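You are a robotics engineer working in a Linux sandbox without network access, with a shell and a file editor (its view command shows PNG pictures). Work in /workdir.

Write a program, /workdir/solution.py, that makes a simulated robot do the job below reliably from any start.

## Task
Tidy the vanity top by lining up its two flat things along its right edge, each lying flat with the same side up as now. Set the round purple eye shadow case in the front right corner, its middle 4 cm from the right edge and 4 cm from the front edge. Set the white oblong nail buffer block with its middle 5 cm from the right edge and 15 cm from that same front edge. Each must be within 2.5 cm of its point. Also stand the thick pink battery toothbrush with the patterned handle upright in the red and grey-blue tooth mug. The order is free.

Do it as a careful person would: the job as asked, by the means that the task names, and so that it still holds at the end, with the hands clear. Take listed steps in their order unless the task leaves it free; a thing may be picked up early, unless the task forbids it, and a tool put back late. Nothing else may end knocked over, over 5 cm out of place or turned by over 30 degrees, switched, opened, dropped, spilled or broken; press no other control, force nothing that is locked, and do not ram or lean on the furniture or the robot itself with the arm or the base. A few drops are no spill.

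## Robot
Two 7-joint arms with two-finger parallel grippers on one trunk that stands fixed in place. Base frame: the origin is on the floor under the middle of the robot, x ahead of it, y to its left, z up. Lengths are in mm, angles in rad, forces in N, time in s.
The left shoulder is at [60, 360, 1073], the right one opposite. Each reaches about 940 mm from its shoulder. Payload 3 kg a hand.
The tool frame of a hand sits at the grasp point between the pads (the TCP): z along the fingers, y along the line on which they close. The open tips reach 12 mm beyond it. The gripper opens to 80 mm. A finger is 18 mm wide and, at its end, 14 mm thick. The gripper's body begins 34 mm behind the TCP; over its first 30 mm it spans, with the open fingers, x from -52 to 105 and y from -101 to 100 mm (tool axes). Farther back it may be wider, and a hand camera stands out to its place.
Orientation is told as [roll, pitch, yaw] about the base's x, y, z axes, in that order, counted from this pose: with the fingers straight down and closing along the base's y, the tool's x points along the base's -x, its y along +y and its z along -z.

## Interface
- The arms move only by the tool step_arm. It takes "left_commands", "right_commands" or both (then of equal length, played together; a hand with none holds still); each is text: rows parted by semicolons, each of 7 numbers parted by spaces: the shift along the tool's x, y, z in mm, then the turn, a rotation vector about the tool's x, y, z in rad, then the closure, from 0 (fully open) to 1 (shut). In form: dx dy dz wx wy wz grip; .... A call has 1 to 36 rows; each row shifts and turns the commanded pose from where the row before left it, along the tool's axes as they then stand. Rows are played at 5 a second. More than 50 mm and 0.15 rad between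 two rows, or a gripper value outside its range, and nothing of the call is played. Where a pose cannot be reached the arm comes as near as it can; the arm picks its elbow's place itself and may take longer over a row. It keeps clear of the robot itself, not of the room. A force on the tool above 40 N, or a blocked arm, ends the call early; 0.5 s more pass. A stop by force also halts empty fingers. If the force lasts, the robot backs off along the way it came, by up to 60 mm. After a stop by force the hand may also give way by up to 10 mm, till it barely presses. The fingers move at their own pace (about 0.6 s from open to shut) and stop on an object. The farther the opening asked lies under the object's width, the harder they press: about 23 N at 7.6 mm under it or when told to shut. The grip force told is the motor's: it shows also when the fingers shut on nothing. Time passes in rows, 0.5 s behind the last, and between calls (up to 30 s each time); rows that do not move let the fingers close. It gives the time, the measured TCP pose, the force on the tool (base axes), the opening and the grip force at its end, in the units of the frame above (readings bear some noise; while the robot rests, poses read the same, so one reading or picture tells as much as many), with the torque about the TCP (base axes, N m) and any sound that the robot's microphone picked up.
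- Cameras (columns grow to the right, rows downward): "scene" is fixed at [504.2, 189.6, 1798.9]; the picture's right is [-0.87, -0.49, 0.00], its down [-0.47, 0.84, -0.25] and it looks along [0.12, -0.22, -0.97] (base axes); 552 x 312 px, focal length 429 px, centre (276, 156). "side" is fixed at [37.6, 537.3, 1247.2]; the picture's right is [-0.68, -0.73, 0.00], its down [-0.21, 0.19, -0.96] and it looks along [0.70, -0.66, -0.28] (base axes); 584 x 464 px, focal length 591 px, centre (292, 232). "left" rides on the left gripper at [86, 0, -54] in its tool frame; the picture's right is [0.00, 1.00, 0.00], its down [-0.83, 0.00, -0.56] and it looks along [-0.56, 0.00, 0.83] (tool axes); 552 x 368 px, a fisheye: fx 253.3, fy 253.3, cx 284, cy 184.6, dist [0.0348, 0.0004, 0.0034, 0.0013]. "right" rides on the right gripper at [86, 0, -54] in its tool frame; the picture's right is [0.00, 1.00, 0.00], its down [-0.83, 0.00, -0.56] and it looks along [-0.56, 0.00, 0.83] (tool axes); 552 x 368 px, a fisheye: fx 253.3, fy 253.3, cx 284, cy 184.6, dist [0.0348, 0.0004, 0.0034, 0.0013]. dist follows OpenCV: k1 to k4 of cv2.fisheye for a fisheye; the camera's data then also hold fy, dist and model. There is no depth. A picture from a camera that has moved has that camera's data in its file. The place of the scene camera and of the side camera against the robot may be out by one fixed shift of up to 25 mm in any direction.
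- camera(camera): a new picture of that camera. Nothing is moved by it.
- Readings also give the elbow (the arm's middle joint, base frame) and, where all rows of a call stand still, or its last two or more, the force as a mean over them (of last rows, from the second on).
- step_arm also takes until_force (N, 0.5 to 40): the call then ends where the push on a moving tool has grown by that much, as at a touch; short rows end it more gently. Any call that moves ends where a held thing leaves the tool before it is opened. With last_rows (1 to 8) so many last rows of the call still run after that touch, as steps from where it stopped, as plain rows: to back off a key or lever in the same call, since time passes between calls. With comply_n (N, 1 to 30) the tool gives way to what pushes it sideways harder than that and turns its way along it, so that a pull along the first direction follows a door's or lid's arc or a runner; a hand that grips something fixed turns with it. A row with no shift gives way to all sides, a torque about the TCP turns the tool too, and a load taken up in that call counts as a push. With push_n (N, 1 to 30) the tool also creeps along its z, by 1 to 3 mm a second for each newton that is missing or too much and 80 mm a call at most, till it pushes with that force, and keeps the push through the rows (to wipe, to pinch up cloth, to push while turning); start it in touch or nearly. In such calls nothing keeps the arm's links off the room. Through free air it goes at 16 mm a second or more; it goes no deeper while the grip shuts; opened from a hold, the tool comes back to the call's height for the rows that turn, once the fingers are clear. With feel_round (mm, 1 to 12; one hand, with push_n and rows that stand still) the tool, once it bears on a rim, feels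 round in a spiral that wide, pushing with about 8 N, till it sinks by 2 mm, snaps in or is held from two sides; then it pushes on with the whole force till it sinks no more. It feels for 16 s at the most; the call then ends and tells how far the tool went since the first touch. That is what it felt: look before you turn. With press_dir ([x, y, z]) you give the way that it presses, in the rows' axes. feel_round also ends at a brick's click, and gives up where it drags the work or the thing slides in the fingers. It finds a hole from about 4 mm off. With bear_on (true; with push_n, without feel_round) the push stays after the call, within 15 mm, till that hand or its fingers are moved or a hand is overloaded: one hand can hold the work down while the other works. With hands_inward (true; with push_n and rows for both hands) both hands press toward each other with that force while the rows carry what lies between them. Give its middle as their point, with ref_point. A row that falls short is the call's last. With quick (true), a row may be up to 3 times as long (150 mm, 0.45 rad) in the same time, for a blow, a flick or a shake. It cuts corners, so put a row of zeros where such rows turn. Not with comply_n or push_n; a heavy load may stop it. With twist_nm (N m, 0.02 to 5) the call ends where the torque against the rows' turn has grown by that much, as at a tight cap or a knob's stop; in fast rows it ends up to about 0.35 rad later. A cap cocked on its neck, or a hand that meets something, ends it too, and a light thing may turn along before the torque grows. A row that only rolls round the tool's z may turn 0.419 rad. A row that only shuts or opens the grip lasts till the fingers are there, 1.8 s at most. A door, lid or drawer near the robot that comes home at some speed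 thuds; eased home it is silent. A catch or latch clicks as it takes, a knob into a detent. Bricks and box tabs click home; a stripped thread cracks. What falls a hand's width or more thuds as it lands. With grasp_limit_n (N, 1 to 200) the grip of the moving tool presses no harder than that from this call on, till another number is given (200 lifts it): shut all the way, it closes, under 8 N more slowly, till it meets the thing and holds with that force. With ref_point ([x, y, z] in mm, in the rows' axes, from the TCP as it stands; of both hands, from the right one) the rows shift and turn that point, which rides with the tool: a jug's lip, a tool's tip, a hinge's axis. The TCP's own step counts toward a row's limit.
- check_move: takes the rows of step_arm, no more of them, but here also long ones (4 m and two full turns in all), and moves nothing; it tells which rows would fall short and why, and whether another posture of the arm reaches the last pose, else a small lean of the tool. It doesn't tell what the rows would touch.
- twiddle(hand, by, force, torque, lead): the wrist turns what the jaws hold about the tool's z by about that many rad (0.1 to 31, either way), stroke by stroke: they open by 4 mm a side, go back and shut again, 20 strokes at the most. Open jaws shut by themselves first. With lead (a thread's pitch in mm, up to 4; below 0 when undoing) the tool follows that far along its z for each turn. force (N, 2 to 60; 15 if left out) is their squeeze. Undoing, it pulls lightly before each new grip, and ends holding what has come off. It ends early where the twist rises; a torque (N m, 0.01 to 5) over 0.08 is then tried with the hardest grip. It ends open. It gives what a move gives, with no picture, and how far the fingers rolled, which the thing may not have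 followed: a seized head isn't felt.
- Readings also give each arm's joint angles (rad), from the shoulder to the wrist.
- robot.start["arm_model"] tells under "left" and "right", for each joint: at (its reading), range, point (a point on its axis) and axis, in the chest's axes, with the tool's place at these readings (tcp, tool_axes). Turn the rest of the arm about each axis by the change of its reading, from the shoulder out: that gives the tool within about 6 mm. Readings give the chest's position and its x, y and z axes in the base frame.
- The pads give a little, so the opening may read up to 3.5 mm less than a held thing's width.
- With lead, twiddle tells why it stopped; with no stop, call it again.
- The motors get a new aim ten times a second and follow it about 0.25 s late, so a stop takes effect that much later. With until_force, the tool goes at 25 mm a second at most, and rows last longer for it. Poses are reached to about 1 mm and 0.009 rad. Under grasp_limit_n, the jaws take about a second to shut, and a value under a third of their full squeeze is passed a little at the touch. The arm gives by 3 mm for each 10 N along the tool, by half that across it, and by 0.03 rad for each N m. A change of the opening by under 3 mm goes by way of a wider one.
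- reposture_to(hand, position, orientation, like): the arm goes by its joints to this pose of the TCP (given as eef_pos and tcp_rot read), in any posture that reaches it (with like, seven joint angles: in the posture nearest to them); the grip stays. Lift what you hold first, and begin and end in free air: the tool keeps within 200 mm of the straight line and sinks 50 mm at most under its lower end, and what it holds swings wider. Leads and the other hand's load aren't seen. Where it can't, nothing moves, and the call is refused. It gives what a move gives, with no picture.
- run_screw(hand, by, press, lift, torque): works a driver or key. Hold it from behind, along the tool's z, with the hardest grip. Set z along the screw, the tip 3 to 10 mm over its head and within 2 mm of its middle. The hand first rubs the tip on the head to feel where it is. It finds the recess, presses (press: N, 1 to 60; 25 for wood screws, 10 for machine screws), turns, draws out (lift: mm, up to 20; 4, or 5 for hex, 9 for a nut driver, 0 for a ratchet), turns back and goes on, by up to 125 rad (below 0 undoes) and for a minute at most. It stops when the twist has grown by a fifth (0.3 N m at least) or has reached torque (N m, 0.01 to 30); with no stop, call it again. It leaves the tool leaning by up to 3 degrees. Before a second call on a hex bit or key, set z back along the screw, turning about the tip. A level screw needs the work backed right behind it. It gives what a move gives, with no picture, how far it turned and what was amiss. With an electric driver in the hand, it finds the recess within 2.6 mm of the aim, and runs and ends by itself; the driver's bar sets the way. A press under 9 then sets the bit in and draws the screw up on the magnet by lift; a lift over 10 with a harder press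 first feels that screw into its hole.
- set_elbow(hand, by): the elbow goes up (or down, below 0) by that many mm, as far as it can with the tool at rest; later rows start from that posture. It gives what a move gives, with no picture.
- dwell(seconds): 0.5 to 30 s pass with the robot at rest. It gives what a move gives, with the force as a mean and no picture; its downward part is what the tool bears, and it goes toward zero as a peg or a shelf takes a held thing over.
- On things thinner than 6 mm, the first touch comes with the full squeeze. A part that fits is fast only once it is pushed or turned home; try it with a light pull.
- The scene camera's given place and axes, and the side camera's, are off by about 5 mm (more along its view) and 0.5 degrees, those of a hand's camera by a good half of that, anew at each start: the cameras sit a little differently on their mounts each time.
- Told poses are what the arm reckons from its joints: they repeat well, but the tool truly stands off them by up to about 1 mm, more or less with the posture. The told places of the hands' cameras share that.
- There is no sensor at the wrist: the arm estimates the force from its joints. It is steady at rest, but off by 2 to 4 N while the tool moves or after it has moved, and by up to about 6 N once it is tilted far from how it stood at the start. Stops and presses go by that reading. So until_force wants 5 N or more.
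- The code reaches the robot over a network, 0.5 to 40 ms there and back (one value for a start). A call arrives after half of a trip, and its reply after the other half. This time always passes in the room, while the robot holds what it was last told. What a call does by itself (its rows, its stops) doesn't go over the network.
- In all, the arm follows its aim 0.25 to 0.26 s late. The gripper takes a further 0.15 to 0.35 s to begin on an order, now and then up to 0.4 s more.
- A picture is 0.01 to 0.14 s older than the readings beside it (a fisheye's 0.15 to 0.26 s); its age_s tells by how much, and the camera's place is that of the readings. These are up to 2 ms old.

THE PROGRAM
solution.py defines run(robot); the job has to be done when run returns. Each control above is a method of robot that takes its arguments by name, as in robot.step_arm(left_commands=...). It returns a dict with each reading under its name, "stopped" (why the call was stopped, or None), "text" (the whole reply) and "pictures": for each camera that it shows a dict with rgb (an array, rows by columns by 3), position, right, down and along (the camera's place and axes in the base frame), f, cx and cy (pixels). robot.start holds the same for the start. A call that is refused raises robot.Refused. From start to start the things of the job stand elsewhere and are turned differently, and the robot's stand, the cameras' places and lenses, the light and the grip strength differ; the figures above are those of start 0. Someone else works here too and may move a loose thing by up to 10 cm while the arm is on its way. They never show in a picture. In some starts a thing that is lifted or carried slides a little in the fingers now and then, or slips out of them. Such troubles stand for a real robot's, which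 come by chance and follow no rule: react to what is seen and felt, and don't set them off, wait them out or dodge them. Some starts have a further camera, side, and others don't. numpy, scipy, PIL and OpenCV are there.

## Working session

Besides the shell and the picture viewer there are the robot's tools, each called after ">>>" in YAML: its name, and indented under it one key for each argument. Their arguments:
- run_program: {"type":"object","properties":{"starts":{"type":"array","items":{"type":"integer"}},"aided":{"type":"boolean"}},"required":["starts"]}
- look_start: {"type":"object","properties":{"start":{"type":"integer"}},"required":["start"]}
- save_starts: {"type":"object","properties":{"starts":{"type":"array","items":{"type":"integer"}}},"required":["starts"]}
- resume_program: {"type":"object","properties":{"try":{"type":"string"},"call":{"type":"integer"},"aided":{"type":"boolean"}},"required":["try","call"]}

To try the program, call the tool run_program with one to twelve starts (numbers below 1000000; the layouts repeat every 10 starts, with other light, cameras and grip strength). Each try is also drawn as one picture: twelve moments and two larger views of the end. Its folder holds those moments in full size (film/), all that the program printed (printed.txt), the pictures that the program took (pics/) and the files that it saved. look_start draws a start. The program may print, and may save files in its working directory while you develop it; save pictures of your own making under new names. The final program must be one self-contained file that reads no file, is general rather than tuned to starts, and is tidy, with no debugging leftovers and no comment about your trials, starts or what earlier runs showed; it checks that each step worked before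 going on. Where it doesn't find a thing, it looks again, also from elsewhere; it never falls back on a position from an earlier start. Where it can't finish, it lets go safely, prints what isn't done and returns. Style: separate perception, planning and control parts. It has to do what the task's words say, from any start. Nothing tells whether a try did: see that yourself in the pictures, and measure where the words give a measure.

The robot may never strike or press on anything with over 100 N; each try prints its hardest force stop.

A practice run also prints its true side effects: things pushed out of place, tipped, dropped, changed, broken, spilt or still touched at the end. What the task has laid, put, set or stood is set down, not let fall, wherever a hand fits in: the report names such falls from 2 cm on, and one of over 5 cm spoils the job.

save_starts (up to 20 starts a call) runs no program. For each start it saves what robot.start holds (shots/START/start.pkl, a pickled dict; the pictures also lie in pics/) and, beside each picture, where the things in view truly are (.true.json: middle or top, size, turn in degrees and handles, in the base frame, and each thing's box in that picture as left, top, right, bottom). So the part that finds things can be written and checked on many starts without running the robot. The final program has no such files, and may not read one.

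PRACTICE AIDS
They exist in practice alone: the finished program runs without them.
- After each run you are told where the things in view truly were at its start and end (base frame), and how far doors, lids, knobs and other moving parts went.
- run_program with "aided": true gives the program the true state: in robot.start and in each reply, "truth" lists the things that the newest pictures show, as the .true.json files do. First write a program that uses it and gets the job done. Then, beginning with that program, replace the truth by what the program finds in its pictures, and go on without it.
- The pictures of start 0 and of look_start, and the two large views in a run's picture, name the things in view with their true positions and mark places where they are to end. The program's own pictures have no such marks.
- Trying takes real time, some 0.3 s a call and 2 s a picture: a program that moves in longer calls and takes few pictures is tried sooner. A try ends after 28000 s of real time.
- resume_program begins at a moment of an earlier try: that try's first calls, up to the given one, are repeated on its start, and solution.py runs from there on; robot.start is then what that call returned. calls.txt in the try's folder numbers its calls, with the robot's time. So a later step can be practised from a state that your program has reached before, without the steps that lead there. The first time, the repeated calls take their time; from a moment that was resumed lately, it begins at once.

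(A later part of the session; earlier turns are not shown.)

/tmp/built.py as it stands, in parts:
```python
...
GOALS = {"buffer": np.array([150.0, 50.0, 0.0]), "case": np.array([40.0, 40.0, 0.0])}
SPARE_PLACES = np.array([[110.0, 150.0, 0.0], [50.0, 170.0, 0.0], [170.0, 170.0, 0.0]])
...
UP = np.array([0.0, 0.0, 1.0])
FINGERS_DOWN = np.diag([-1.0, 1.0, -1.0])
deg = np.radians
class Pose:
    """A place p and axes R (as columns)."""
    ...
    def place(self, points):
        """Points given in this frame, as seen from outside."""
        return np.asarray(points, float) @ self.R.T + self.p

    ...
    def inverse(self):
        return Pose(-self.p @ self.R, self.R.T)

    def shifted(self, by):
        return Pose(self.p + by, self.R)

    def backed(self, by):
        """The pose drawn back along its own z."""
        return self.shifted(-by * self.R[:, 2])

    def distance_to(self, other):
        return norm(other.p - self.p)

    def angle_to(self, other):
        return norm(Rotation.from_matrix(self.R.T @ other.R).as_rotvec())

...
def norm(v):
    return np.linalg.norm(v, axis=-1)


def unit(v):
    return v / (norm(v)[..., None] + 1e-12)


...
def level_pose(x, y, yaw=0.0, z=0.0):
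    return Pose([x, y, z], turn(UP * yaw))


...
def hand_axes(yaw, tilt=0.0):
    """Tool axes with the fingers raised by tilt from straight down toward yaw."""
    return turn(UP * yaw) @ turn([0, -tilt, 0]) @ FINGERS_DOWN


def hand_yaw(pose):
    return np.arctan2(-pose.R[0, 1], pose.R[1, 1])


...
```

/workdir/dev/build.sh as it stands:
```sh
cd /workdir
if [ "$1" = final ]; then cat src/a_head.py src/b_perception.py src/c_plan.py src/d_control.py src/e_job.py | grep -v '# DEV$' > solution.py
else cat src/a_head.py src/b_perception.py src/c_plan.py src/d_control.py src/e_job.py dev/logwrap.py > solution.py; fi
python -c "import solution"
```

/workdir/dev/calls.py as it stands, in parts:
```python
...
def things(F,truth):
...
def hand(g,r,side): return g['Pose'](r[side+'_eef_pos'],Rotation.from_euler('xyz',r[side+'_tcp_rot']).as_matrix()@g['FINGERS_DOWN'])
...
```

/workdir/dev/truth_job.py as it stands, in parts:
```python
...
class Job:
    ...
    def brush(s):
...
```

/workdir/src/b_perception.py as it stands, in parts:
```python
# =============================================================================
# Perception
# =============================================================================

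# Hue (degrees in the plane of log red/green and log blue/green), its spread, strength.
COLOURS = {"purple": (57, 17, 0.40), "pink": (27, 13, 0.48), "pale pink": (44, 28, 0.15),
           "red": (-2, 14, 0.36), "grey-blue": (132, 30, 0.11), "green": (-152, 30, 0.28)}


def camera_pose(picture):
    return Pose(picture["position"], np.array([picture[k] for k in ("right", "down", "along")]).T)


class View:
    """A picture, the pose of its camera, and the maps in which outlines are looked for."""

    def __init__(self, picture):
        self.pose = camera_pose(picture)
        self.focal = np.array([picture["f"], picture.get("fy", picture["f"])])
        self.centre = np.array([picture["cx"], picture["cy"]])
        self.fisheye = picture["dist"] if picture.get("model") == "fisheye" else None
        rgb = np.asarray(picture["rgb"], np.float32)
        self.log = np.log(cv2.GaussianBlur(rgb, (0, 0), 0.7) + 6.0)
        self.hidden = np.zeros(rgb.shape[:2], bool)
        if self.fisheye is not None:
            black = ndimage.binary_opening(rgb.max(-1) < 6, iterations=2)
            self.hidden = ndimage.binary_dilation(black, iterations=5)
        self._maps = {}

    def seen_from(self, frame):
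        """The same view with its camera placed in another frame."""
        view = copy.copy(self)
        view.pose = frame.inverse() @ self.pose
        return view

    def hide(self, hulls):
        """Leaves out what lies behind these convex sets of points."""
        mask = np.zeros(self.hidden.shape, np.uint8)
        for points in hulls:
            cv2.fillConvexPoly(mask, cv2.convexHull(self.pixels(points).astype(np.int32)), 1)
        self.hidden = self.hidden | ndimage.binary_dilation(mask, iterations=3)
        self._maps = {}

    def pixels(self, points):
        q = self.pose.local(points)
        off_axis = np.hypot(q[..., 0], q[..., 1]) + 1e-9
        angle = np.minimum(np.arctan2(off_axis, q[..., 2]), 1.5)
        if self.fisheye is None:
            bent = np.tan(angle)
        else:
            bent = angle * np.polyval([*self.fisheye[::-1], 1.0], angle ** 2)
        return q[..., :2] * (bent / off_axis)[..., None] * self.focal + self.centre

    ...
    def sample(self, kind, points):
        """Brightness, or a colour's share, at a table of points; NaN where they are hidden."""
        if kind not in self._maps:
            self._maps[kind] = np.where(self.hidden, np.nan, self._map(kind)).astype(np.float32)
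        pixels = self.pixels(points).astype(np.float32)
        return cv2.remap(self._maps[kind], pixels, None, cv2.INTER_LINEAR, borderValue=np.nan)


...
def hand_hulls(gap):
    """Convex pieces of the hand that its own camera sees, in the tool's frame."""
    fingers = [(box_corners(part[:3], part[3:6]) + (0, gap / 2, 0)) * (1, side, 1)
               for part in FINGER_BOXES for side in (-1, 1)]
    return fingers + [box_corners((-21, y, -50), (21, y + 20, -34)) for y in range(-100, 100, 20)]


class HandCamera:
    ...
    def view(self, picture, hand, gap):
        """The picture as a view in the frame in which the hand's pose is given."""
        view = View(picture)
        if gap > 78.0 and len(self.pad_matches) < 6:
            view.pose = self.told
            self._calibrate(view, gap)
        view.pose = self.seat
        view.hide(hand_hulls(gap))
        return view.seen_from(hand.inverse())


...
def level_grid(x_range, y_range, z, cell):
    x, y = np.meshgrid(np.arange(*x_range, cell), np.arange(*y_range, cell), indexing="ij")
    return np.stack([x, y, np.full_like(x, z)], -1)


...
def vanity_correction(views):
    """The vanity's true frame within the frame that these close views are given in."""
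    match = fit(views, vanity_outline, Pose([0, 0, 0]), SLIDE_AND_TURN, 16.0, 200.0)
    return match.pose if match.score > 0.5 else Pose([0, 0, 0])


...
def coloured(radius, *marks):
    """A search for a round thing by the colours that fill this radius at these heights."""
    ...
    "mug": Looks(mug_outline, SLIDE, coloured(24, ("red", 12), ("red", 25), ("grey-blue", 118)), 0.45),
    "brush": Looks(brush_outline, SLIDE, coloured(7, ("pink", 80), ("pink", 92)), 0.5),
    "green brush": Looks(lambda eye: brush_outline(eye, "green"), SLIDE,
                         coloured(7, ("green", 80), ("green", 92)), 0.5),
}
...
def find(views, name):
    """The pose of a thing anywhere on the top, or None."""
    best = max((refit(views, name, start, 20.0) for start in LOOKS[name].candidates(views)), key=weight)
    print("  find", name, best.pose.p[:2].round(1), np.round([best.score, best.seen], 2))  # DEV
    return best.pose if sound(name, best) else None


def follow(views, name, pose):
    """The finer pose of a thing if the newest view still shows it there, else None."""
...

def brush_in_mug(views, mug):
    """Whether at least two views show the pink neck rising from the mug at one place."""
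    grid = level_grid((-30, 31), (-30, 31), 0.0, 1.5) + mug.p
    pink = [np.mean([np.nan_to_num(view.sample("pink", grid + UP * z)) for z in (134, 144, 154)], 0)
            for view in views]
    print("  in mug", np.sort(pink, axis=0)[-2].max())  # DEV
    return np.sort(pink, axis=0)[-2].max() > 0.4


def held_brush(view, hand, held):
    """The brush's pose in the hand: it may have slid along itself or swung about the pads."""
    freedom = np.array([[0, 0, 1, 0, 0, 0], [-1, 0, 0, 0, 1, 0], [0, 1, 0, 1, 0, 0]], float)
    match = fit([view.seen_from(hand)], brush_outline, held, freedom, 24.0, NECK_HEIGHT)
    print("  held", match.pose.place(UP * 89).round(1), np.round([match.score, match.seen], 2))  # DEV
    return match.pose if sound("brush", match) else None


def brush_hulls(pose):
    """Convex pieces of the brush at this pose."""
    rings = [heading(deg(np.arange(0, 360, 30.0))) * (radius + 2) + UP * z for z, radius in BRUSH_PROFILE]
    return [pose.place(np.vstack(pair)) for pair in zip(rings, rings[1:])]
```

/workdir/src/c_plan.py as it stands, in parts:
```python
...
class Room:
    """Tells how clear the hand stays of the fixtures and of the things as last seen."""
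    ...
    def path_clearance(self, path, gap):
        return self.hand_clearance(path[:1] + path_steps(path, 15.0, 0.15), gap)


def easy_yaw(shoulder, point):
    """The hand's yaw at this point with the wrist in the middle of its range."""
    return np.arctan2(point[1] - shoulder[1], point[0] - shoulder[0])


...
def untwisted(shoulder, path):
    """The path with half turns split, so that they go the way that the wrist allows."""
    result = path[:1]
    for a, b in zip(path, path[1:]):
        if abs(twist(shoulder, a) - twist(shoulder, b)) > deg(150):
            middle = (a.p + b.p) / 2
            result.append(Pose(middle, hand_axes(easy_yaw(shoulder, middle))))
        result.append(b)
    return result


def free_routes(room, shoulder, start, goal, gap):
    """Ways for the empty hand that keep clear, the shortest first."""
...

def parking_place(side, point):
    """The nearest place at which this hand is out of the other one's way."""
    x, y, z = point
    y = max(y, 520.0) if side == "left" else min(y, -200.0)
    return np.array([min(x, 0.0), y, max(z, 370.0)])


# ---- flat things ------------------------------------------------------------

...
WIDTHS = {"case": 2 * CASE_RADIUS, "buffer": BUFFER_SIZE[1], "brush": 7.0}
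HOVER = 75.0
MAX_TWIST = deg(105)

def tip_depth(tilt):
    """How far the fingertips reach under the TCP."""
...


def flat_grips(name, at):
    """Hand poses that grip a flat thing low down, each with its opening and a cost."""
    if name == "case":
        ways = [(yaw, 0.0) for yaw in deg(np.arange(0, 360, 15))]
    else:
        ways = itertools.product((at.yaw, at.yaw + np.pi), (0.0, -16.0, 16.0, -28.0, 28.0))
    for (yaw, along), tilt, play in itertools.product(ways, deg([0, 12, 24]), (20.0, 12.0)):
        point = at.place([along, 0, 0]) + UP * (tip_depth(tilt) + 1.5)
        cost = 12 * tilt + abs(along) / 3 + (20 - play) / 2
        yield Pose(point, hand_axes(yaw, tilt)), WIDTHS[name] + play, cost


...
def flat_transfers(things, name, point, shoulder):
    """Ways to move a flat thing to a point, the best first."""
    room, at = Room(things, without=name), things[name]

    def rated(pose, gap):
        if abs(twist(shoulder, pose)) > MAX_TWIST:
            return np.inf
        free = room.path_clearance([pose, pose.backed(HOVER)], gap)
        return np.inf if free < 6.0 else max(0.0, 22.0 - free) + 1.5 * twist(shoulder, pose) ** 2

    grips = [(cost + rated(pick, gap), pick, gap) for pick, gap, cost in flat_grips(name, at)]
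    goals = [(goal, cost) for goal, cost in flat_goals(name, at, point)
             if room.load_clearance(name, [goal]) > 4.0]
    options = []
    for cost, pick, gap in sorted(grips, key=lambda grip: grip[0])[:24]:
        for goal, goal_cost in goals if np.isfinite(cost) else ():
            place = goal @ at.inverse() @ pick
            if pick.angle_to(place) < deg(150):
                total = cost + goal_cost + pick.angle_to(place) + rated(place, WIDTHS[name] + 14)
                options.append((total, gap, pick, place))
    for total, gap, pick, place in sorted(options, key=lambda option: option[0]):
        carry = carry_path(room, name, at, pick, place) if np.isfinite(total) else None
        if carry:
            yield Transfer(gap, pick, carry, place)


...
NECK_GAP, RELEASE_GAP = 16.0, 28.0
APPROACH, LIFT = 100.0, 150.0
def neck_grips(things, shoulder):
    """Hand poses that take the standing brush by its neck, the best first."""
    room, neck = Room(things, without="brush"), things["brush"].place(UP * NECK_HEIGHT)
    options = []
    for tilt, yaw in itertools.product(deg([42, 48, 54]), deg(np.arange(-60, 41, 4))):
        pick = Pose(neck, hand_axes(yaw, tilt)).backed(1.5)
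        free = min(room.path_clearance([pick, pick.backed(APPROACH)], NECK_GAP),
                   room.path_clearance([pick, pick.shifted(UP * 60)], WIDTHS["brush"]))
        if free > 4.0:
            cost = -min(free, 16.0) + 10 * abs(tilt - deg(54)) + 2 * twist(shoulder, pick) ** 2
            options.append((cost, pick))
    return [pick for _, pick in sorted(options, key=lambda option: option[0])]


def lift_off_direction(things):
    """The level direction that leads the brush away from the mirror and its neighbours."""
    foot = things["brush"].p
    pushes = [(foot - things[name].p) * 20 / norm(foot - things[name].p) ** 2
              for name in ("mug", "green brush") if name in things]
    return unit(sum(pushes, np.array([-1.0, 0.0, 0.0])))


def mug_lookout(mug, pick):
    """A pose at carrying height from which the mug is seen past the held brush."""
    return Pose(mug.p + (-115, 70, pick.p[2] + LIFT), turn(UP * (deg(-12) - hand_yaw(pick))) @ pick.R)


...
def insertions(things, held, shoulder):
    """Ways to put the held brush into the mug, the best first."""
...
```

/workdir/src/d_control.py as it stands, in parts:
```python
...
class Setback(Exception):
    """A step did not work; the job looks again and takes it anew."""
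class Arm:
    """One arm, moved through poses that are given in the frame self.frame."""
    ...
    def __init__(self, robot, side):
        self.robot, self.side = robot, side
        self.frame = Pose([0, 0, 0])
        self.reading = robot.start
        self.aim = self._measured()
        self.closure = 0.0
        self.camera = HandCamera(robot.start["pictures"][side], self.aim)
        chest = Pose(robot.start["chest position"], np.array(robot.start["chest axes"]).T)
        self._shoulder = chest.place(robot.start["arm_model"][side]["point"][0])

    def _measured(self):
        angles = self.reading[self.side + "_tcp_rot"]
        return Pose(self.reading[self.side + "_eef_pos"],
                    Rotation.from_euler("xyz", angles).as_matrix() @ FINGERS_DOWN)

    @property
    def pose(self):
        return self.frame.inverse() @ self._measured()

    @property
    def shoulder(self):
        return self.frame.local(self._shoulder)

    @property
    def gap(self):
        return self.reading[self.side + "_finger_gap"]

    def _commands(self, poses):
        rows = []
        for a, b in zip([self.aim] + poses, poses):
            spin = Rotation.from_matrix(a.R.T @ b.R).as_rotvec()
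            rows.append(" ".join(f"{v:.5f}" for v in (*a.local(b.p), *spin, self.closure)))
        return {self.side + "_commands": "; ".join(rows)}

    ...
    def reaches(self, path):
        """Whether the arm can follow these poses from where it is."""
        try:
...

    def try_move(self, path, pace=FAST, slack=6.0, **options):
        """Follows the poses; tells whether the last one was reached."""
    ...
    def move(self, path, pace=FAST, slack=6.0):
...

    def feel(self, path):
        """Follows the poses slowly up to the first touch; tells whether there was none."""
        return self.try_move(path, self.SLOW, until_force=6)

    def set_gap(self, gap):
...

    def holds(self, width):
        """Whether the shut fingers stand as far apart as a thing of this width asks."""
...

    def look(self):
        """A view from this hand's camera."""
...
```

```bash
cd /workdir; python - <<'E'
def edit(f):
    global s,name
    if 's' in globals(): open(name,'w').write(s)
    if f: name='src/'+f; s=open(name).read()
def sub(a,b,new):
    global s
    i=s.index(a);j=s.index(b,i) if b else len(s);s=s[:i]+new+s[j:]
def rep(a,b):
    global s
    assert a in s,a; s=s.replace(a,b)
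edit('b_perception.py')
sub("    def hide(self","    def pixels",'''    def without(self, hulls):
        """The same view, leaving out where it shows these convex sets of points."""
        mask = np.zeros(self.hidden.shape, np.uint8)
        for points in hulls:
            cv2.fillConvexPoly(mask, cv2.convexHull(self.pixels(points).astype(np.int32)), 1)
        view = copy.copy(self)
        view.hidden, view._maps = self.hidden | ndimage.binary_dilation(mask, iterations=3), {}
        return view

''')
rep('''        view.hide(hand_hulls(gap))
        return view.seen_from(hand.inverse())''','''        return view.without(hand_hulls(gap)).seen_from(hand.inverse())''')
rep('coloured(7, ("pink", 80), ("pink", 92))','coloured(6, ("pink", 82), ("pink", 98))')
rep('coloured(7, ("green", 80), ("green", 92))','coloured(6, ("green", 82), ("green", 98))')
rep(''' "pale pink": (44, 28, 0.15),
           "red": (-2, 14, 0.36), "grey-blue"''',''' "red": (-2, 14, 0.36),
           "grey-blue"''')
sub("def brush_in_mug","def held_brush",'''def brush_in_mug(views, mug):
    """Whether at least two views show the pink neck rising from the mug at one place."""
    grid = level_grid((-30, 31), (-30, 31), 0.0, 1.5) + mug.p
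    pink = [np.mean([np.nan_to_num(view.sample("pink", grid + UP * z)) for z in (134, 144, 154)], 0)
            for view in views]
    print("  in mug", np.sort(pink, axis=0)[-2].max().round(2))  # DEV
    return np.sort(pink, axis=0)[-2].max() > 0.4


''')
s+='''

def find_flats(views):
    found = {name: find(views, name) for name in GOALS}
    return {name: pose for name, pose in found.items() if pose}


def find_standing(views):
    """The brushes and the mug; the pink brush has the mug's pose if it stands in it."""
    found = {name: find(views, name) for name in ("brush", "green brush")}
    hulls = [hull for pose in found.values() if pose for hull in brush_hulls(pose)]
    found["mug"] = find([view.without(hulls) for view in views], "mug")
    if found["mug"] and brush_in_mug(views, found["mug"]):
        found["brush"] = found["mug"]
    return {name: pose for name, pose in found.items() if pose}
'''
edit('c_plan.py')
rep("HOVER = 75.0","HOVER, LOOK_HEIGHT = 75.0, 135.0")
rep("(tip_depth(tilt) + 1.5)","(tip_depth(tilt) + 3.0)")
rep("free = room.path_clearance([pose, pose.backed(HOVER)], gap)","free = room.path_clearance([pose, pose.backed(height)], gap)")
rep("def rated(pose, gap):","def rated(pose, gap, height):")
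rep("rated(pick, gap), pick","rated(pick, gap, LOOK_HEIGHT), pick")
rep('''                total = cost + goal_cost + pick.angle_to(place) + rated(place, WIDTHS[name] + 14)
                options.append((total, gap, pick, place))''','''                place_cost = rated(place, WIDTHS[name] + RELEASE_PLAY, HOVER)
                options.append((cost + goal_cost + pick.angle_to(place) + place_cost, gap, pick, place))''')
rep("MAX_TWIST = deg(105)","RELEASE_PLAY = 14.0\nMAX_TWIST = deg(105)")
rep(".backed(1.5)",".backed(3.0)")
rep("        if free > 4.0:\n            cost = -min","        if free > 0.0:\n            cost = -min")
sub("def parking_place","# ---- flat things",'''def upright_at(shoulder, point):
    return Pose(point, hand_axes(easy_yaw(shoulder, point)))


def parking_pose(side, shoulder, pose):
    """The nearest pose at which this hand is out of the other one's way."""
    x, y, z = pose.p
    y = max(y, 520.0) if side == "left" else min(y, -200.0)
    return upright_at(shoulder, (min(x, 0.0), y, max(z, 370.0)))


def open_air_poses(shoulder, pose):
    """Poses that are far from everything, the farthest first."""
    for front in (-40.0, 60.0, 160.0):
        point = (min(pose.p[0], front), pose.p[1], max(pose.p[2], 340.0))
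        yield from (upright_at(shoulder, point), Pose(point, pose.R))


''')
rep('''            middle = (a.p + b.p) / 2
            result.append(Pose(middle, hand_axes(easy_yaw(shoulder, middle))))''','''            result.append(upright_at(shoulder, (a.p + b.p) / 2))''')
edit('d_control.py')
rep('''        self.closure = 0.0
''','''        self.closure = 0.0
        self.first_joints = self.joints
''')
rep('''    def _commands(self''','''    @property
    def joints(self):
        return np.array(self.reading[self.side + "_joint angles"])

    @property
    def wound_up(self):
        """Whether the joints that roll about the arm have drifted far from their first angles."""
        return np.abs(self.joints - self.first_joints)[[0, 2, 4]].max() > 1.2

    def _commands(self''')
rep('''    def feel(self''','''    def unwind(self, pose):
        """Swings to this pose in free air, in the posture that is most like the first one."""
        goal = self.frame @ pose
        angles = Rotation.from_matrix(goal.R @ FINGERS_DOWN).as_euler("xyz")
        try:
            self.reading = self.robot.reposture_to(hand=self.side, position=goal.p.tolist(),
                                                   orientation=angles.tolist(), like=self.first_joints.tolist())
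        except self.robot.Refused as refusal:
            print("The arm keeps its posture:", refusal)
        self.aim = self._measured()

    def feel(self''')
edit('e_job.py')
s='''# =============================================================================
# The job
# =============================================================================

ROUNDS = 12
TOLERANCE = 12.0
# Places from which the top is looked at: TCP, yaw and tilt in degrees.  The flat things
# are seen from the front, clear of the hand's shadow.  Each second set is for a second look.
FRONT_LOOKOUTS = (
    (((-60, 130, 200), 0, 0), ((40, 40, 170), 10, 0), ((-40, 260, 200), -25, 0)),
    (((-20, 10, 200), 25, 0), ((-20, 170, 160), 0, 0), ((40, 130, 280), 0, 0)),
)
BACK_LOOKOUTS = (
    (((130, 170, 230), 10, 25), ((170, 330, 210), -30, 22)),
    (((100, 250, 240), -5, 20), ((210, 400, 230), -55, 20)),
)


def lookout(point, yaw, tilt):
    return Pose(point, hand_axes(deg(yaw), deg(tilt)))


class Job:
    def __init__(self, robot):
        self.robot = robot
        self.arms = [Arm(robot, side) for side in ("left", "right")]
        self.things = {}          # poses of what lies or stands on the top, as last seen
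        self.back_views = []      # the last views of the mug and the brushes

    # ---- moving about

    def try_travel(self, arm, goal, gap=Arm.MAX_GAP):
        """Takes the empty hand to a pose by a free way, with this opening."""
        for path in free_routes(Room(self.things), arm.shoulder, arm.pose, goal, max(gap, arm.gap)):
            if arm.reaches(path):
                arm.closure = 1 - gap / arm.MAX_GAP
                return arm.try_move(path, slack=15.0)
        return False

    def travel(self, arm, goal, gap=Arm.MAX_GAP):
        if not self.try_travel(arm, goal, gap):
            raise Setback(f"the {arm.side} hand did not get through")

    def unwind(self, arm):
        if arm.wound_up and any(self.try_travel(arm, pose) for pose in open_air_poses(arm.shoulder, arm.pose)):
            arm.unwind(next(open_air_poses(arm.shoulder, arm.pose)))

    def park(self, arm):
        if parking_pose(arm.side, arm.shoulder, arm.pose).distance_to(arm.pose) > 20.0:
            self.unwind(arm)
            self.travel(arm, parking_pose(arm.side, arm.shoulder, arm.pose))

    def make_ready(self, arm):
        """Gives this arm the room and the posture to work."""
        for other in self.arms:
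            if other is not arm:
                self.park(other)
        self.unwind(arm)

    # ---- looking

    def find_vanity(self):
        """Draws the hands back, finds the vanity and from then on works in its frame."""
        views = [arm.camera.view(self.robot.start["pictures"][arm.side], arm.pose, arm.gap)
                 for arm in self.arms]
        for yaw, tilt in ((0, 0), (30, 0), (-30, 0), (0, -15)):
            for arm in self.arms:
                x, y, z = arm.pose.p
                arm.try_move([lookout((min(x, 330.0), y, z), yaw, tilt)])
                views.append(arm.look())
            scene = View(self.robot.camera(camera="scene")["pictures"]["scene"])
            frame = find_vanity(views, [scene])
            if frame:
                for arm in self.arms:
                    arm.frame = frame
                # The arm that is nearer to the back of the top does the work where it can.
                self.arms.sort(key=lambda arm: norm(arm.shoulder[:2] - (300, 260)))
                return
        raise Setback("the vanity was not found")

    def looks(self, arm, lookout_sets):
        """The views so far, after each further set of lookouts."""
        views = []
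        for lookouts in lookout_sets:
            views += [arm.look() for place in lookouts if self.try_travel(arm, lookout(*place))]
            if len(views) >= 2:
                yield views

    def survey(self):
        """Finds all things anew; where one is missing, looks once more from elsewhere."""
        arm, flats, standing = self.arms[0], {}, {}
        self.make_ready(arm)
        correction = Pose([0, 0, 0])
        for views in self.looks(arm, FRONT_LOOKOUTS):
            correction = vanity_correction(views)
            flats = find_flats([view.seen_from(correction) for view in views])
            if flats.keys() == GOALS.keys():
                break
        for each in self.arms:
            each.frame = each.frame @ correction
        print("frame", arm.frame.p.round(1), np.degrees(arm.frame.yaw).round(2))  # DEV
        for self.back_views in self.looks(arm, BACK_LOOKOUTS):
            standing = find_standing(self.back_views)
            if standing.keys() >= {"brush", "mug"}:
                break
        self.things = {**flats, **standing}

    def confirm(self, name, views):
        """Notes a thing's finer pose; the newest view has to show it about where it was."""
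        pose = follow(views, name, self.things[name])
        if not pose:
            raise Setback(f"the {name} is not where it was")
        self.things[name] = pose

    def left_to_do(self):
        places = {**GOALS, "brush": self.things["mug"].p if "mug" in self.things else np.full(3, np.inf)}
        return [name for name, place in places.items()
                if name not in self.things or norm(self.things[name].p - place) > TOLERANCE]

    # ---- the flat things

    def transfer_for(self, arm, name, point):
        """The best way to move a flat thing to a point that this arm can follow, or None."""
        for plan in itertools.islice(flat_transfers(self.things, name, point, arm.shoulder), 6):
            approach = untwisted(arm.shoulder, [arm.pose, plan.pick.backed(LOOK_HEIGHT)])[1:]
            if arm.reaches([*approach, plan.pick, *plan.carry, plan.place]):
                return plan
        return None

    def move_a_flat(self, waiting):
        """Brings one of these to its place, or aside if each blocks the other."""
        moves = [(name, GOALS[name]) for name in waiting]
        if len(waiting) > 1:
            moves += itertools.product(waiting, SPARE_PLACES)
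        for (name, point), arm in itertools.product(moves, self.arms):
            plan = self.transfer_for(arm, name, point)
            if plan:
                self.make_ready(arm)
                self.carry_flat(arm, name, plan)
                return True
        return False

    def carry_flat(self, arm, name, plan):
        grip = self.things[name].inverse() @ plan.pick
        self.travel(arm, plan.pick.backed(LOOK_HEIGHT), plan.gap)
        self.confirm(name, [arm.look()])
        pick = self.things[name] @ grip
        arm.move([pick.backed(24)], arm.CARRY)
        arm.feel([pick])
        try:
            if arm.pose.p[2] > pick.p[2] + 2.5:
                raise Setback(f"a finger met something beside the {name}")
            arm.set_gap(0)
            if not arm.holds(WIDTHS[name]):
                raise Setback(f"the {name} was missed")
            del self.things[name]
            if not (arm.try_move(plan.carry, arm.CARRY) and arm.holds(WIDTHS[name])):
                raise Setback(f"the {name} did not reach its place")
        finally:
            self.set_down(arm, name, pick.p[2])

    @staticmethod
    def set_down(arm, name, grip_height):
        """Lowers whatever the hand holds till it lies, lets go and rises."""
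        if arm.closure == 1 and arm.gap > 3.0:
            arm.feel([arm.pose.shifted(UP * (grip_height - 0.5 - arm.pose.p[2]))])
            arm.set_gap(min(arm.gap + RELEASE_PLAY, arm.MAX_GAP))
        arm.move([arm.pose.backed(HOVER)], arm.CARRY, slack=15.0)

    # ---- the toothbrush

    def stand_brush_in_mug(self):
        arm = self.arms[0]
        pick = self.neck_grip_for(arm)
        self.travel(arm, pick.backed(APPROACH), NECK_GAP)
        try:
            pick = self.grip_neck(arm, pick)
            self.carry_brush(arm, pick)
        finally:
            self.put_back(arm, pick)

    def neck_grip_for(self, arm):
        """The best grip on the brush from which the arm can also bring it into the mug."""
        for pick in neck_grips(self.things, arm.shoulder)[:12]:
            ways_in = insertions(self.things, brush_in_hand(self.things["brush"], pick), arm.shoulder)
            way = [pick.backed(APPROACH), pick, *lift_off(self.things, pick),
                   mug_lookout(self.things["mug"], pick)]
            if any(arm.reaches(way + way_in) for way_in in ways_in[:6]):
                return pick
        raise Setback("there is no free way to take the brush into the mug")

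    def grip_neck(self, arm, pick):
        """Closes in on the brush's neck, looking twice on the way, and grips it."""
        grip, views = self.things["brush"].inverse() @ pick, list(self.back_views)
        for nearer in (32.0, 24.0):
            views.append(arm.look())
            self.confirm("brush", views)
            pick = self.things["brush"] @ grip
            arm.move([pick.backed(nearer)], arm.CARRY)
        arm.feel([pick])
        if arm.pose.distance_to(pick) > 3.0:
            raise Setback("a finger met something beside the brush")
        arm.set_gap(0)
        if not arm.holds(WIDTHS["brush"]):
            raise Setback("the brush's neck was missed")
        return pick

    @staticmethod
    def check_load(arm, held):
        """A view past the held brush, and the brush's pose in the hand."""
        view = arm.look()
        held = arm.holds(WIDTHS["brush"]) and held_brush(view, arm.pose, held)
        if not held:
            raise Setback("the brush is no longer in the hand")
        return view.without(brush_hulls(arm.pose @ held)), held

    def insertion_for(self, arm, held):
        for path in insertions(self.things, held, arm.shoulder)[:12]:
            if arm.reaches(path):
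                return path
        raise Setback("there is no free way into the mug")

    def carry_brush(self, arm, pick):
        """Lifts the brush, sets it on the floor of the mug and lets go."""
        *off, high = lift_off(self.things, pick)
        arm.move(off, arm.SLOW)
        _, held = self.check_load(arm, brush_in_hand(self.things["brush"], pick))
        arm.move([high, mug_lookout(self.things["mug"], pick)], arm.CARRY)
        view, held = self.check_load(arm, held)
        self.confirm("mug", self.back_views + [view])
        arm.move(self.insertion_for(arm, held)[:1], arm.CARRY)
        _, held = self.check_load(arm, held)
        *way_in, bottom = self.insertion_for(arm, held)
        if not arm.feel(way_in):
            raise Setback("the brush met something on its way into the mug")
        view, held = self.check_load(arm, held)
        follow([view], "mug", self.things["mug"])  # DEV
        arm.feel([bottom, bottom.shifted(-4 * UP)])
        print("down", (arm.pose.p - bottom.p).round(1), arm.joints.round(2))  # DEV
        view, held = self.check_load(arm, held)  # DEV
        follow([view], "mug", self.things["mug"])  # DEV
        if arm.pose.p[2] > bottom.p[2] + 15.0:
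            raise Setback("the brush did not reach the mug's floor")
        arm.set_gap(RELEASE_GAP)

    @staticmethod
    def put_back(arm, pick):
        """Stands the brush where it was taken from if it is still held, and draws the hand back."""
        if arm.holds(WIDTHS["brush"]):
            if arm.pose.distance_to(pick) > 30.0:
                above = [pose.shifted(UP * (pick.p[2] + LIFT - pose.p[2])) for pose in (arm.pose, pick)]
                arm.try_move([*above, pick.shifted(UP * 30)], arm.CARRY)
            arm.feel([pick.shifted(UP * 10), pick.shifted(-UP)])
        if arm.closure == 1:
            arm.set_gap(NECK_GAP)
        arm.feel([arm.pose.backed(30)])
        arm.try_move([arm.pose.backed(APPROACH - 30)], arm.CARRY)

    # ---- all of it

    def take_next_step(self):
        waiting = [name for name in self.left_to_do() if name in self.things]
        if self.move_a_flat([name for name in waiting if name in GOALS]):
            return
        if "brush" not in waiting or "mug" not in self.things:
            raise Setback("nothing that is left can be seen and reached")
        self.stand_brush_in_mug()

    def work(self):
        """Works in rounds: each step is followed by a look at the whole top."""
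        self.find_vanity()
        self.survey()
        for _ in range(ROUNDS):
            if not self.left_to_do():
                break
            try:
                self.take_next_step()
            except Setback as setback:
                print("Looking again:", setback)
            self.survey()
        self.park(self.arms[0])


def run(robot):
    job = Job(robot)
    try:
        job.work()
    except Setback as setback:
        print("Stopping:", setback)
    missing = job.left_to_do()
    print("Not done: " + ", ".join(missing) if missing else "Done.")
'''
edit('c_plan.py')
sub("def lift_off_direction","def mug_lookout",'''def brush_in_hand(brush, pick):
    return pick.inverse() @ level_pose(*brush.p[:2], hand_yaw(pick))


def lift_off(things, pick):
    """Hand poses that raise the brush, away from the mirror and its neighbours."""
    foot = things["brush"].p
    pushes = [(foot - things[name].p) * 20 / norm(foot - things[name].p) ** 2
              for name in ("mug", "green brush") if name in things]
    away = unit(sum(pushes, np.array([-1.0, 0.0, 0.0])))
    return [pick.shifted(away * aside + UP * up) for aside, up in ((0, 4), (12, 14), (24, LIFT))]


''')
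edit(None)
E
bash dev/build.sh
```

```text
(no output)
```

>>> run_program:
  starts: [10,16,17]
  aided: true

```text
start 10: the program ran to its end; ended at 401 s after 318 calls; force stops 0; side effects: kid brush green tipped; kid brush green was pushed out of place; hair grip was pushed out of place; picture: runs/014_start10/film.png
truly, at the start (base frame, mm): nail buffer middle [577.0, 76.0, 838.0], turned -90.0 degrees; vanity right top top [650.0, 0.0, 830.0], turned -90.0 degrees; eye shadow case middle [638.0, 37.0, 835.0], turned -12.0 degrees; battery toothbrush middle [856.0, 157.0, 919.0], turned -90.0 degrees; tooth mug middle [839.0, 78.0, 893.0], turned -90.0 degrees; lotion bottle pump middle [717.0, -326.0, 993.0], slid to -0.0 (shut 0.0, open 13.0); lotion bottle pump middle [816.0, -318.0, 1033.0], slid to -0.0 (shut 0.0, open 13.0); mouth rinse bottle flip lid middle [804.0, -41.0, 1000.0], turned to -0.0 degrees (shut 0.0, open 150.0); toothbrush middle [760.0, -42.0, 938.0], turned -141.0 degrees; deodorant can cap middle [674.0, -448.0, 961.0], turned -80.0 degrees; toothbrush middle [752.0, -25.0, 938.0], turned -165.0 degrees; toothbrush middle [773.0, -53.0, 938.0], turned -122.0 degrees; toothbrush middle [751.0, -8.0, 938.0], turned 175.0 degrees; toothbrush middle [756.0, 9.0, 938.0], turned 153.0 degrees; deodorant can cap middle [668.0, -362.0, 856.0], turned -90.0 degrees; lotion bottle middle [724.0, -328.0, 866.0], turned -105.0 degrees
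truly, at the end (base frame, mm): nail buffer middle [673.0, -59.0, 838.0], turned 1.0 degrees; vanity right top top [650.0, 0.0, 830.0], turned -90.0 degrees; eye shadow case middle [558.0, -70.0, 835.0], turned -12.0 degrees; battery toothbrush middle [743.0, 102.0, 842.0], turned 96.0 degrees; tooth mug middle [840.0, 75.0, 893.0], turned -90.0 degrees; washbasin tap lever middle [827.0, 398.0, 937.0], turned to -0.0 degrees (shut 0.0, open 28.0); deodorant can cap middle [674.0, -448.0, 961.0], turned -80.0 degrees; lotion bottle pump middle [717.0, -326.0, 993.0], slid to -0.0 (shut 0.0, open 13.0)
truly, parts that move: lotion bottle pump slides from 0 (shut) to 13 (open) mm: -0 at the start, -0 to -0 on the way, -0 at the end; mouth rinse bottle flip lid turns from 0 (shut) to 150 (open) degrees: -0 at the start, -0 to -0 on the way, -0 at the end; eye shadow case lid turns from 0 (shut) to 125 (open) degrees: -0 at the start, -0 to -0 on the way, 0 at the end; washbasin tap lever turns from 0 (shut) to 28 (open) degrees: -0 at the start, -0 to -0 on the way, -0 at the end; hair claw jaw turns from 0 (shut) to 50 (open) degrees: -0 at the start, -0 to -0 on the way, -0 at the end
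2
Looking again: nothing that is left can be seen and reached
  find buffer [150.8  50.3] [0.7 1. ]
  find case [36.8 38.4] [0.8  0.92]
frame [ 521.1 -109.2  830. ] 0.14
  find brush [-27. 324.] [0. 0.]
  find green brush [-30. 303.] [0. 0.]
  find mug [318.1 184.3] [0.66 1.  ]
  in mug 0.0
  find brush [-36. 333.] [0. 0.]
  find green brush [-36. 333.] [0. 0.]
  find mug [318.2 184.4] [0.68 1.  ]
  in mug 0.01
Looking again: nothing that is left can be seen and reached
  find buffer [150.5  50.5] [0.69 1.  ]
  find case [36.8 38.4] [0.81 0.93]
frame [ 521.3 -109.6  830. ] 0.11
  find brush [-27. 318.] [0. 0.]
  find green brush [-30. 291.] [0. 0.]
  find mug [316.8 185.2] [0.67 1.  ]
  in mug 0.0
  find brush [-42. 330.] [0. 0.]
  find green brush [-36. 333.] [0. 0.]
  find mug [317.1 185. ] [0.69 1.  ]
  in mug 0.01
Looking again: nothing that is left can be seen and reached
  find buffer [150.8  50.7] [0.72 1.  ]
  find case [36.8 38.7] [0.81 0.94]
frame [ 521.2 -109.7  830. ] 0.14
  find brush [-30. 294.] [0. 0.]
  find green brush [-30. 306.] [0. 0.]
  find mug [317.3 184.5] [0.67 1.  ]
  in mug 0.0
  find brush [-36. 336.] [0. 0.]
  find green brush [-39. 330.] [0. 0.]
  find mug [317.4 184.5] [0.69 1.  ]
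  in mug 0.02
Looking again: nothing that is left can be seen and reached
  find buffer [150.5  50.3] [0.71 1.  ]
  find case [36.8 38.5] [0.81 0.91]
frame [ 521.3 -109.4  830. ] 0.14
  find brush [-27. 255.] [0. 0.]
  find green brush [-33. 330.] [0. 0.]
  find mug [317.6 184.6] [0.67 1.  ]
  in mug 0.0
  find brush [-39. 339.] [0. 0.]
  find green brush [-39. 336.] [0. 0.]
  find mug [317.4 184.7] [0.69 1.  ]
  in mug 0.03
Looking again: nothing that is left can be seen and reached
  find buffer [151.1  50.3] [0.7 1. ]
  find case [37.1 38.2] [0.81 0.91]
frame [ 521.3 -109.4  830. ] 0.14
  find brush [-30. 270.] [0. 0.]
  find green brush [-27. 270.] [0. 0.]
  find mug [317.  184.2] [0.69 1.  ]
  in mug 0.0
  find brush [-39. 339.] [0. 0.]
  find green brush [-42. 330.] [0. 0.]
  find mug [317.3 183.9] [0.7 1. ]
  in mug 0.01
Looking again: nothing that is left can be seen and reached
  find buffer [150.6  50.5] [0.69 1.  ]
  find case [36.8 38.7] [0.8  0.93]
frame [ 521.3 -109.6  830. ] 0.14
  find brush [-33. 327.] [0. 0.]
  find green brush [-33. 261.] [0. 0.]
  find mug [317.2 184.8] [0.69 1.  ]
  in mug 0.0
  find brush [-36. 336.] [0. 0.]
  find green brush [-39. 336.] [0. 0.]
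  find mug [317.3 184.5] [0.7 1. ]
  in mug 0.01
Not done: brush

start 16: the program ran to its end; ended at 398 s after 318 calls; force stops 0; side effects: kid brush green tipped; kid brush green was pushed out of place; picture: runs/014_start16/film.png
truly, at the start (base frame, mm): nail buffer middle [460.0, -6.0, 838.0], turned -90.0 degrees; vanity right top top [550.0, 0.0, 830.0], turned -90.0 degrees; eye shadow case middle [549.0, 95.0, 835.0], turned -109.0 degrees; battery toothbrush middle [756.0, 157.0, 919.0], turned -90.0 degrees; tooth mug middle [739.0, 78.0, 893.0], turned -90.0 degrees; washbasin tap lever middle [727.0, 398.0, 937.0], turned to -0.0 degrees (shut 0.0, open 28.0); lotion bottle pump middle [617.0, -326.0, 993.0], slid to -0.0 (shut 0.0, open 13.0); lotion bottle pump middle [716.0, -318.0, 1033.0], slid to -0.0 (shut 0.0, open 13.0); mouth rinse bottle flip lid middle [704.0, -41.0, 1000.0], turned to -0.0 degrees (shut 0.0, open 150.0); deodorant can cap middle [574.0, -448.0, 961.0], turned -80.0 degrees; toothbrush middle [656.0, 9.0, 938.0], turned 153.0 degrees; battery toothbrush middle [758.0, 127.0, 919.0], turned -90.0 degrees; toothbrush middle [660.0, -41.0, 938.0], turned -141.0 degrees; toothbrush middle [673.0, -53.0, 938.0], turned -122.0 degrees; toothbrush middle [722.0, 28.0, 938.0], turned 60.0 degrees; hair claw jaw middle [728.0, 467.0, 856.0], turned to -0.0 degrees (shut 0.0, open 50.0)
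truly, at the end (base frame, mm): nail buffer middle [574.0, -58.0, 838.0], turned 0.0 degrees; vanity right top top [550.0, 0.0, 830.0], turned -90.0 degrees; eye shadow case middle [462.0, -69.0, 835.0], turned -109.0 degrees; battery toothbrush middle [665.0, 119.0, 842.0], turned -78.0 degrees; tooth mug middle [739.0, 77.0, 893.0], turned -90.0 degrees; lotion bottle pump middle [617.0, -326.0, 993.0], slid to -0.0 (shut 0.0, open 13.0); washbasin tap lever middle [727.0, 398.0, 937.0], turned to -0.0 degrees (shut 0.0, open 28.0); deodorant can cap middle [574.0, -448.0, 961.0], turned -80.0 degrees; hand lotion bottle pump middle [745.0, 651.0, 1029.0], slid to -0.0 (shut 0.0, open 13.0)
truly, parts that move: washbasin tap lever turns from 0 (shut) to 28 (open) degrees: -0 at the start, -0 to -0 on the way, -0 at the end; lotion bottle pump slides from 0 (shut) to 13 (open) mm: -0 at the start, -0 to -0 on the way, -0 at the end; mouth rinse bottle flip lid turns from 0 (shut) to 150 (open) degrees: -0 at the start, -0 to -0 on the way, -0 at the end; hair claw jaw turns from 0 (shut) to 50 (open) degrees: -0 at the start, -0 to -0 on the way, -0 at the end; eye shadow case lid turns from 0 (shut) to 125 (open) degrees: -0 at the start, -0 to -0 on the way, -0 at the end; hand lotion bottle pump slides from 0 (shut) to 13 (open) mm: -0 at the start, -0 to -0 on the way, -0 at the end
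1
Looking again: nothing that is left can be seen and reached
  find buffer [152.9  53. ] [0.74 1.  ]
  find case [40.9 40.4] [0.84 0.95]
frame [ 423.6 -111.5  830. ] 0.13
  find brush [-33. 267.] [0. 0.]
  find green brush [-33. 324.] [0. 0.]
  find mug [318.9 188.4] [0.72 1.  ]
  in mug 0.0
  find brush [-42. 330.] [0. 0.]
  find green brush [-42. 336.] [0. 0.]
  find mug [319.4 188.2] [0.74 1.  ]
  in mug 0.01
Looking again: nothing that is left can be seen and reached
  find buffer [152.3  52.6] [0.76 1.  ]
  find case [40.1 40.8] [0.83 0.97]
frame [ 424.6 -112.   830. ] 0.3
  find brush [-33. 261.] [0. 0.]
  find green brush [-33. 264.] [0. 0.]
  find mug [319. 188.] [0.73 1.  ]
  in mug 0.0
  find brush [-42. 327.] [0. 0.]
  find green brush [-39. 336.] [0. 0.]
  find mug [319.1 187.6] [0.74 1.  ]
  in mug 0.01
Looking again: nothing that is left can be seen and reached
  find buffer [152.6  52.3] [0.78 0.99]
  find case [40.6 40.3] [0.85 0.94]
frame [ 423.9 -111.6  830. ] 0.2
  find brush [-30. 297.] [0. 0.]
  find green brush [-30. 300.] [0. 0.]
  find mug [319. 188.] [0.69 1.  ]
  in mug 0.0
  find brush [-42. 342.] [0. 0.]
  find green brush [-39. 339.] [0. 0.]
  find mug [319.3 187.7] [0.72 1.  ]
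  in mug 0.0
Looking again: nothing that is left can be seen and reached
  find buffer [153.2  52.8] [0.77 1.  ]
  find case [40.6 40.8] [0.84 0.94]
frame [ 424.1 -112.3  830. ] 0.16
  find brush [-30. 300.] [0. 0.]
  find green brush [-30. 297.] [0. 0.]
  find mug [318.8 188.2] [0.69 1.  ]
  in mug 0.0
  find brush [-39. 333.] [0. 0.]
  find green brush [-42. 327.] [0. 0.]
  find mug [319.3 188.2] [0.72 1.  ]
  in mug 0.01
Looking again: nothing that is left can be seen and reached
  find buffer [152.3  52.9] [0.77 0.99]
  find case [40.4 40.8] [0.84 0.94]
frame [ 423.7 -111.3  830. ] 0.3
  find brush [-24. 261.] [0. 0.]
  find green brush [-54. 330.] [0. 0.]
  find mug [317.7 188.3] [0.73 1.  ]
  in mug 0.0
  find brush [-39. 336.] [0. 0.]
  find green brush [-42. 324.] [0. 0.]
  find mug [318.5 187.9] [0.74 1.  ]
  in mug 0.02
Looking again: nothing that is left can be seen and reached
  find buffer [151.8  52.3] [0.76 0.99]
  find case [39.9 40.6] [0.82 0.94]
frame [ 424.2 -111.1  830. ] 0.34
  find brush [-27. 270.] [0. 0.]
  find green brush [-27. 261.] [0. 0.]
  find mug [318.  187.6] [0.73 1.  ]
  in mug 0.0
  find brush [-39. 336.] [0. 0.]
  find green brush [-36. 336.] [0. 0.]
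  find mug [318.5 187.2] [0.75 1.  ]
  in mug 0.01
Not done: brush

start 17: the program ran to its end; ended at 389 s after 315 calls; force stops 0; side effects: kid brush green tipped; kid brush green was pushed out of place; picture: runs/014_start17/film.png
truly, at the start (base frame, mm): nail buffer middle [378.0, 488.0, 838.0], turned -45.0 degrees; vanity right top top [460.0, 530.0, 830.0], turned -45.0 degrees; eye shadow case middle [439.0, 650.0, 835.0], turned 130.0 degrees; battery toothbrush middle [494.0, 787.0, 919.0], turned -45.0 degrees; tooth mug middle [538.0, 719.0, 893.0], turned -45.0 degrees; toothbrush middle [536.0, 596.0, 938.0], turned -140.0 degrees; toothbrush middle [549.0, 585.0, 938.0], turned -120.0 degrees; toothbrush middle [528.0, 612.0, 938.0], turned -162.0 degrees; toothbrush middle [567.0, 579.0, 938.0], turned -96.0 degrees; mouth rinse bottle flip lid middle [598.0, 610.0, 1000.0], turned to -0.0 degrees (shut 0.0, open 150.0); toothbrush middle [584.0, 580.0, 938.0], turned -77.0 degrees; toothpaste tube middle [544.0, 639.0, 920.0], turned 30.0 degrees; toothbrush middle [561.0, 671.0, 938.0], turned 105.0 degrees; mouth rinse bottle middle [598.0, 610.0, 917.0], turned -45.0 degrees; eye shadow case lid middle [439.0, 650.0, 843.0], turned to -0.0 degrees (shut 0.0, open 125.0); toothbrush middle [619.0, 637.0, 938.0], turned 12.0 degrees
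truly, at the end (base frame, mm): nail buffer middle [519.0, 504.0, 838.0], turned 45.0 degrees; vanity right top top [460.0, 530.0, 830.0], turned -45.0 degrees; eye shadow case middle [446.0, 417.0, 835.0], turned 130.0 degrees; battery toothbrush middle [456.0, 682.0, 842.0], turned 138.0 degrees; tooth mug middle [541.0, 717.0, 893.0], turned -46.0 degrees; washbasin tap lever middle [303.0, 937.0, 937.0], turned to -0.0 degrees (shut 0.0, open 28.0); hand lotion bottle pump middle [137.0, 1129.0, 1029.0], slid to -0.0 (shut 0.0, open 13.0)
truly, parts that move: mouth rinse bottle flip lid turns from 0 (shut) to 150 (open) degrees: -0 at the start, -0 to -0 on the way, -0 at the end; eye shadow case lid turns from 0 (shut) to 125 (open) degrees: -0 at the start, -0 to -0 on the way, -0 at the end; washbasin tap lever turns from 0 (shut) to 28 (open) degrees: -0 at the start, -0 to -0 on the way, -0 at the end; lotion bottle pump slides from 0 (shut) to 13 (open) mm: -0 at the start, -0 to -0 on the way, -0 at the end; hair claw jaw turns from 0 (shut) to 50 (open) degrees: -0 at the start, -0 to -0 on the way, -0 at the end; hand lotion bottle pump slides from 0 (shut) to 13 (open) mm: -0 at the start, -0 to -0 on the way, -0 at the end
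n mug 0.01
Looking again: nothing that is left can be seen and reached
  find buffer [150.9  49.3] [0.74 0.97]
  find case [39. 39.] [0.8  0.93]
frame [446.9 361.8 830. ] 44.96
  find brush [-30. 312.] [0. 0.]
  find green brush [-30. 294.] [0. 0.]
  find mug [317.  184.5] [0.67 1.  ]
  in mug 0.0
  find brush [-39. 339.] [0. 0.]
  find green brush [-45. 348.] [0. 0.]
  find mug [316.9 184.4] [0.68 1.  ]
  in mug 0.0
Looking again: nothing that is left can be seen and reached
  find buffer [151.3  48.8] [0.76 0.96]
  find case [39.  38.5] [0.81 0.91]
frame [446.9 361.8 830. ] 45.0
  find brush [-33. 276.] [0. 0.]
  find green brush [-33. 261.] [0. 0.]
  find mug [317.4 185. ] [0.67 1.  ]
  in mug 0.0
  find brush [-42. 345.] [0. 0.]
  find green brush [-42. 336.] [0. 0.]
  find mug [316.9 184.7] [0.69 1.  ]
  in mug 0.01
Looking again: nothing that is left can be seen and reached
  find buffer [150.9  48.9] [0.74 0.97]
  find case [39.2 38.5] [0.8  0.93]
frame [447.  361.7 830. ] 45.04
  find brush [-33. 276.] [0. 0.]
  find green brush [-33. 285.] [0. 0.]
  find mug [317.  184.3] [0.66 1.  ]
  in mug 0.0
  find brush [-39. 339.] [0. 0.]
  find green brush [-42. 345.] [0. 0.]
  find mug [316.8 184.2] [0.69 1.  ]
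  in mug 0.01
Looking again: nothing that is left can be seen and reached
  find buffer [150.9  48.6] [0.76 0.96]
  find case [38.8 38.4] [0.81 0.92]
frame [446.9 361.9 830. ] 45.04
  find brush [-33. 276.] [0. 0.]
  find green brush [-33. 273.] [0. 0.]
  find mug [317.6 184.2] [0.67 1.  ]
  in mug 0.0
  find brush [-42. 336.] [0. 0.]
  find green brush [-45. 330.] [0. 0.]
  find mug [317.1 184.2] [0.68 1.  ]
  in mug 0.01
Looking again: nothing that is left can be seen and reached
  find buffer [151.2  48. ] [0.72 0.95]
  find case [39.2 38.2] [0.79 0.93]
frame [446.8 361.9 830. ] 45.07
  find brush [-27. 267.] [0. 0.]
  find green brush [-30. 261.] [0. 0.]
  find mug [317.1 183.7] [0.67 1.  ]
  in mug 0.0
  find brush [-42. 345.] [0. 0.]
  find green brush [-45. 333.] [0. 0.]
  find mug [317.1 183.7] [0.69 1.  ]
  in mug 0.01
Looking again: nothing that is left can be seen and reached
  find buffer [151.2  48.8] [0.72 0.97]
  find case [39.2 38.1] [0.82 0.93]
frame [446.9 361.9 830. ] 45.14
  find brush [-30. 318.] [0. 0.]
  find green brush [-30. 288.] [0. 0.]
  find mug [317.5 183.7] [0.66 1.  ]
  in mug 0.0
  find brush [-39. 339.] [0. 0.]
  find green brush [-42. 339.] [0. 0.]
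  find mug [317.  183.7] [0.68 1.  ]
  in mug 0.0
Not done: brush
```

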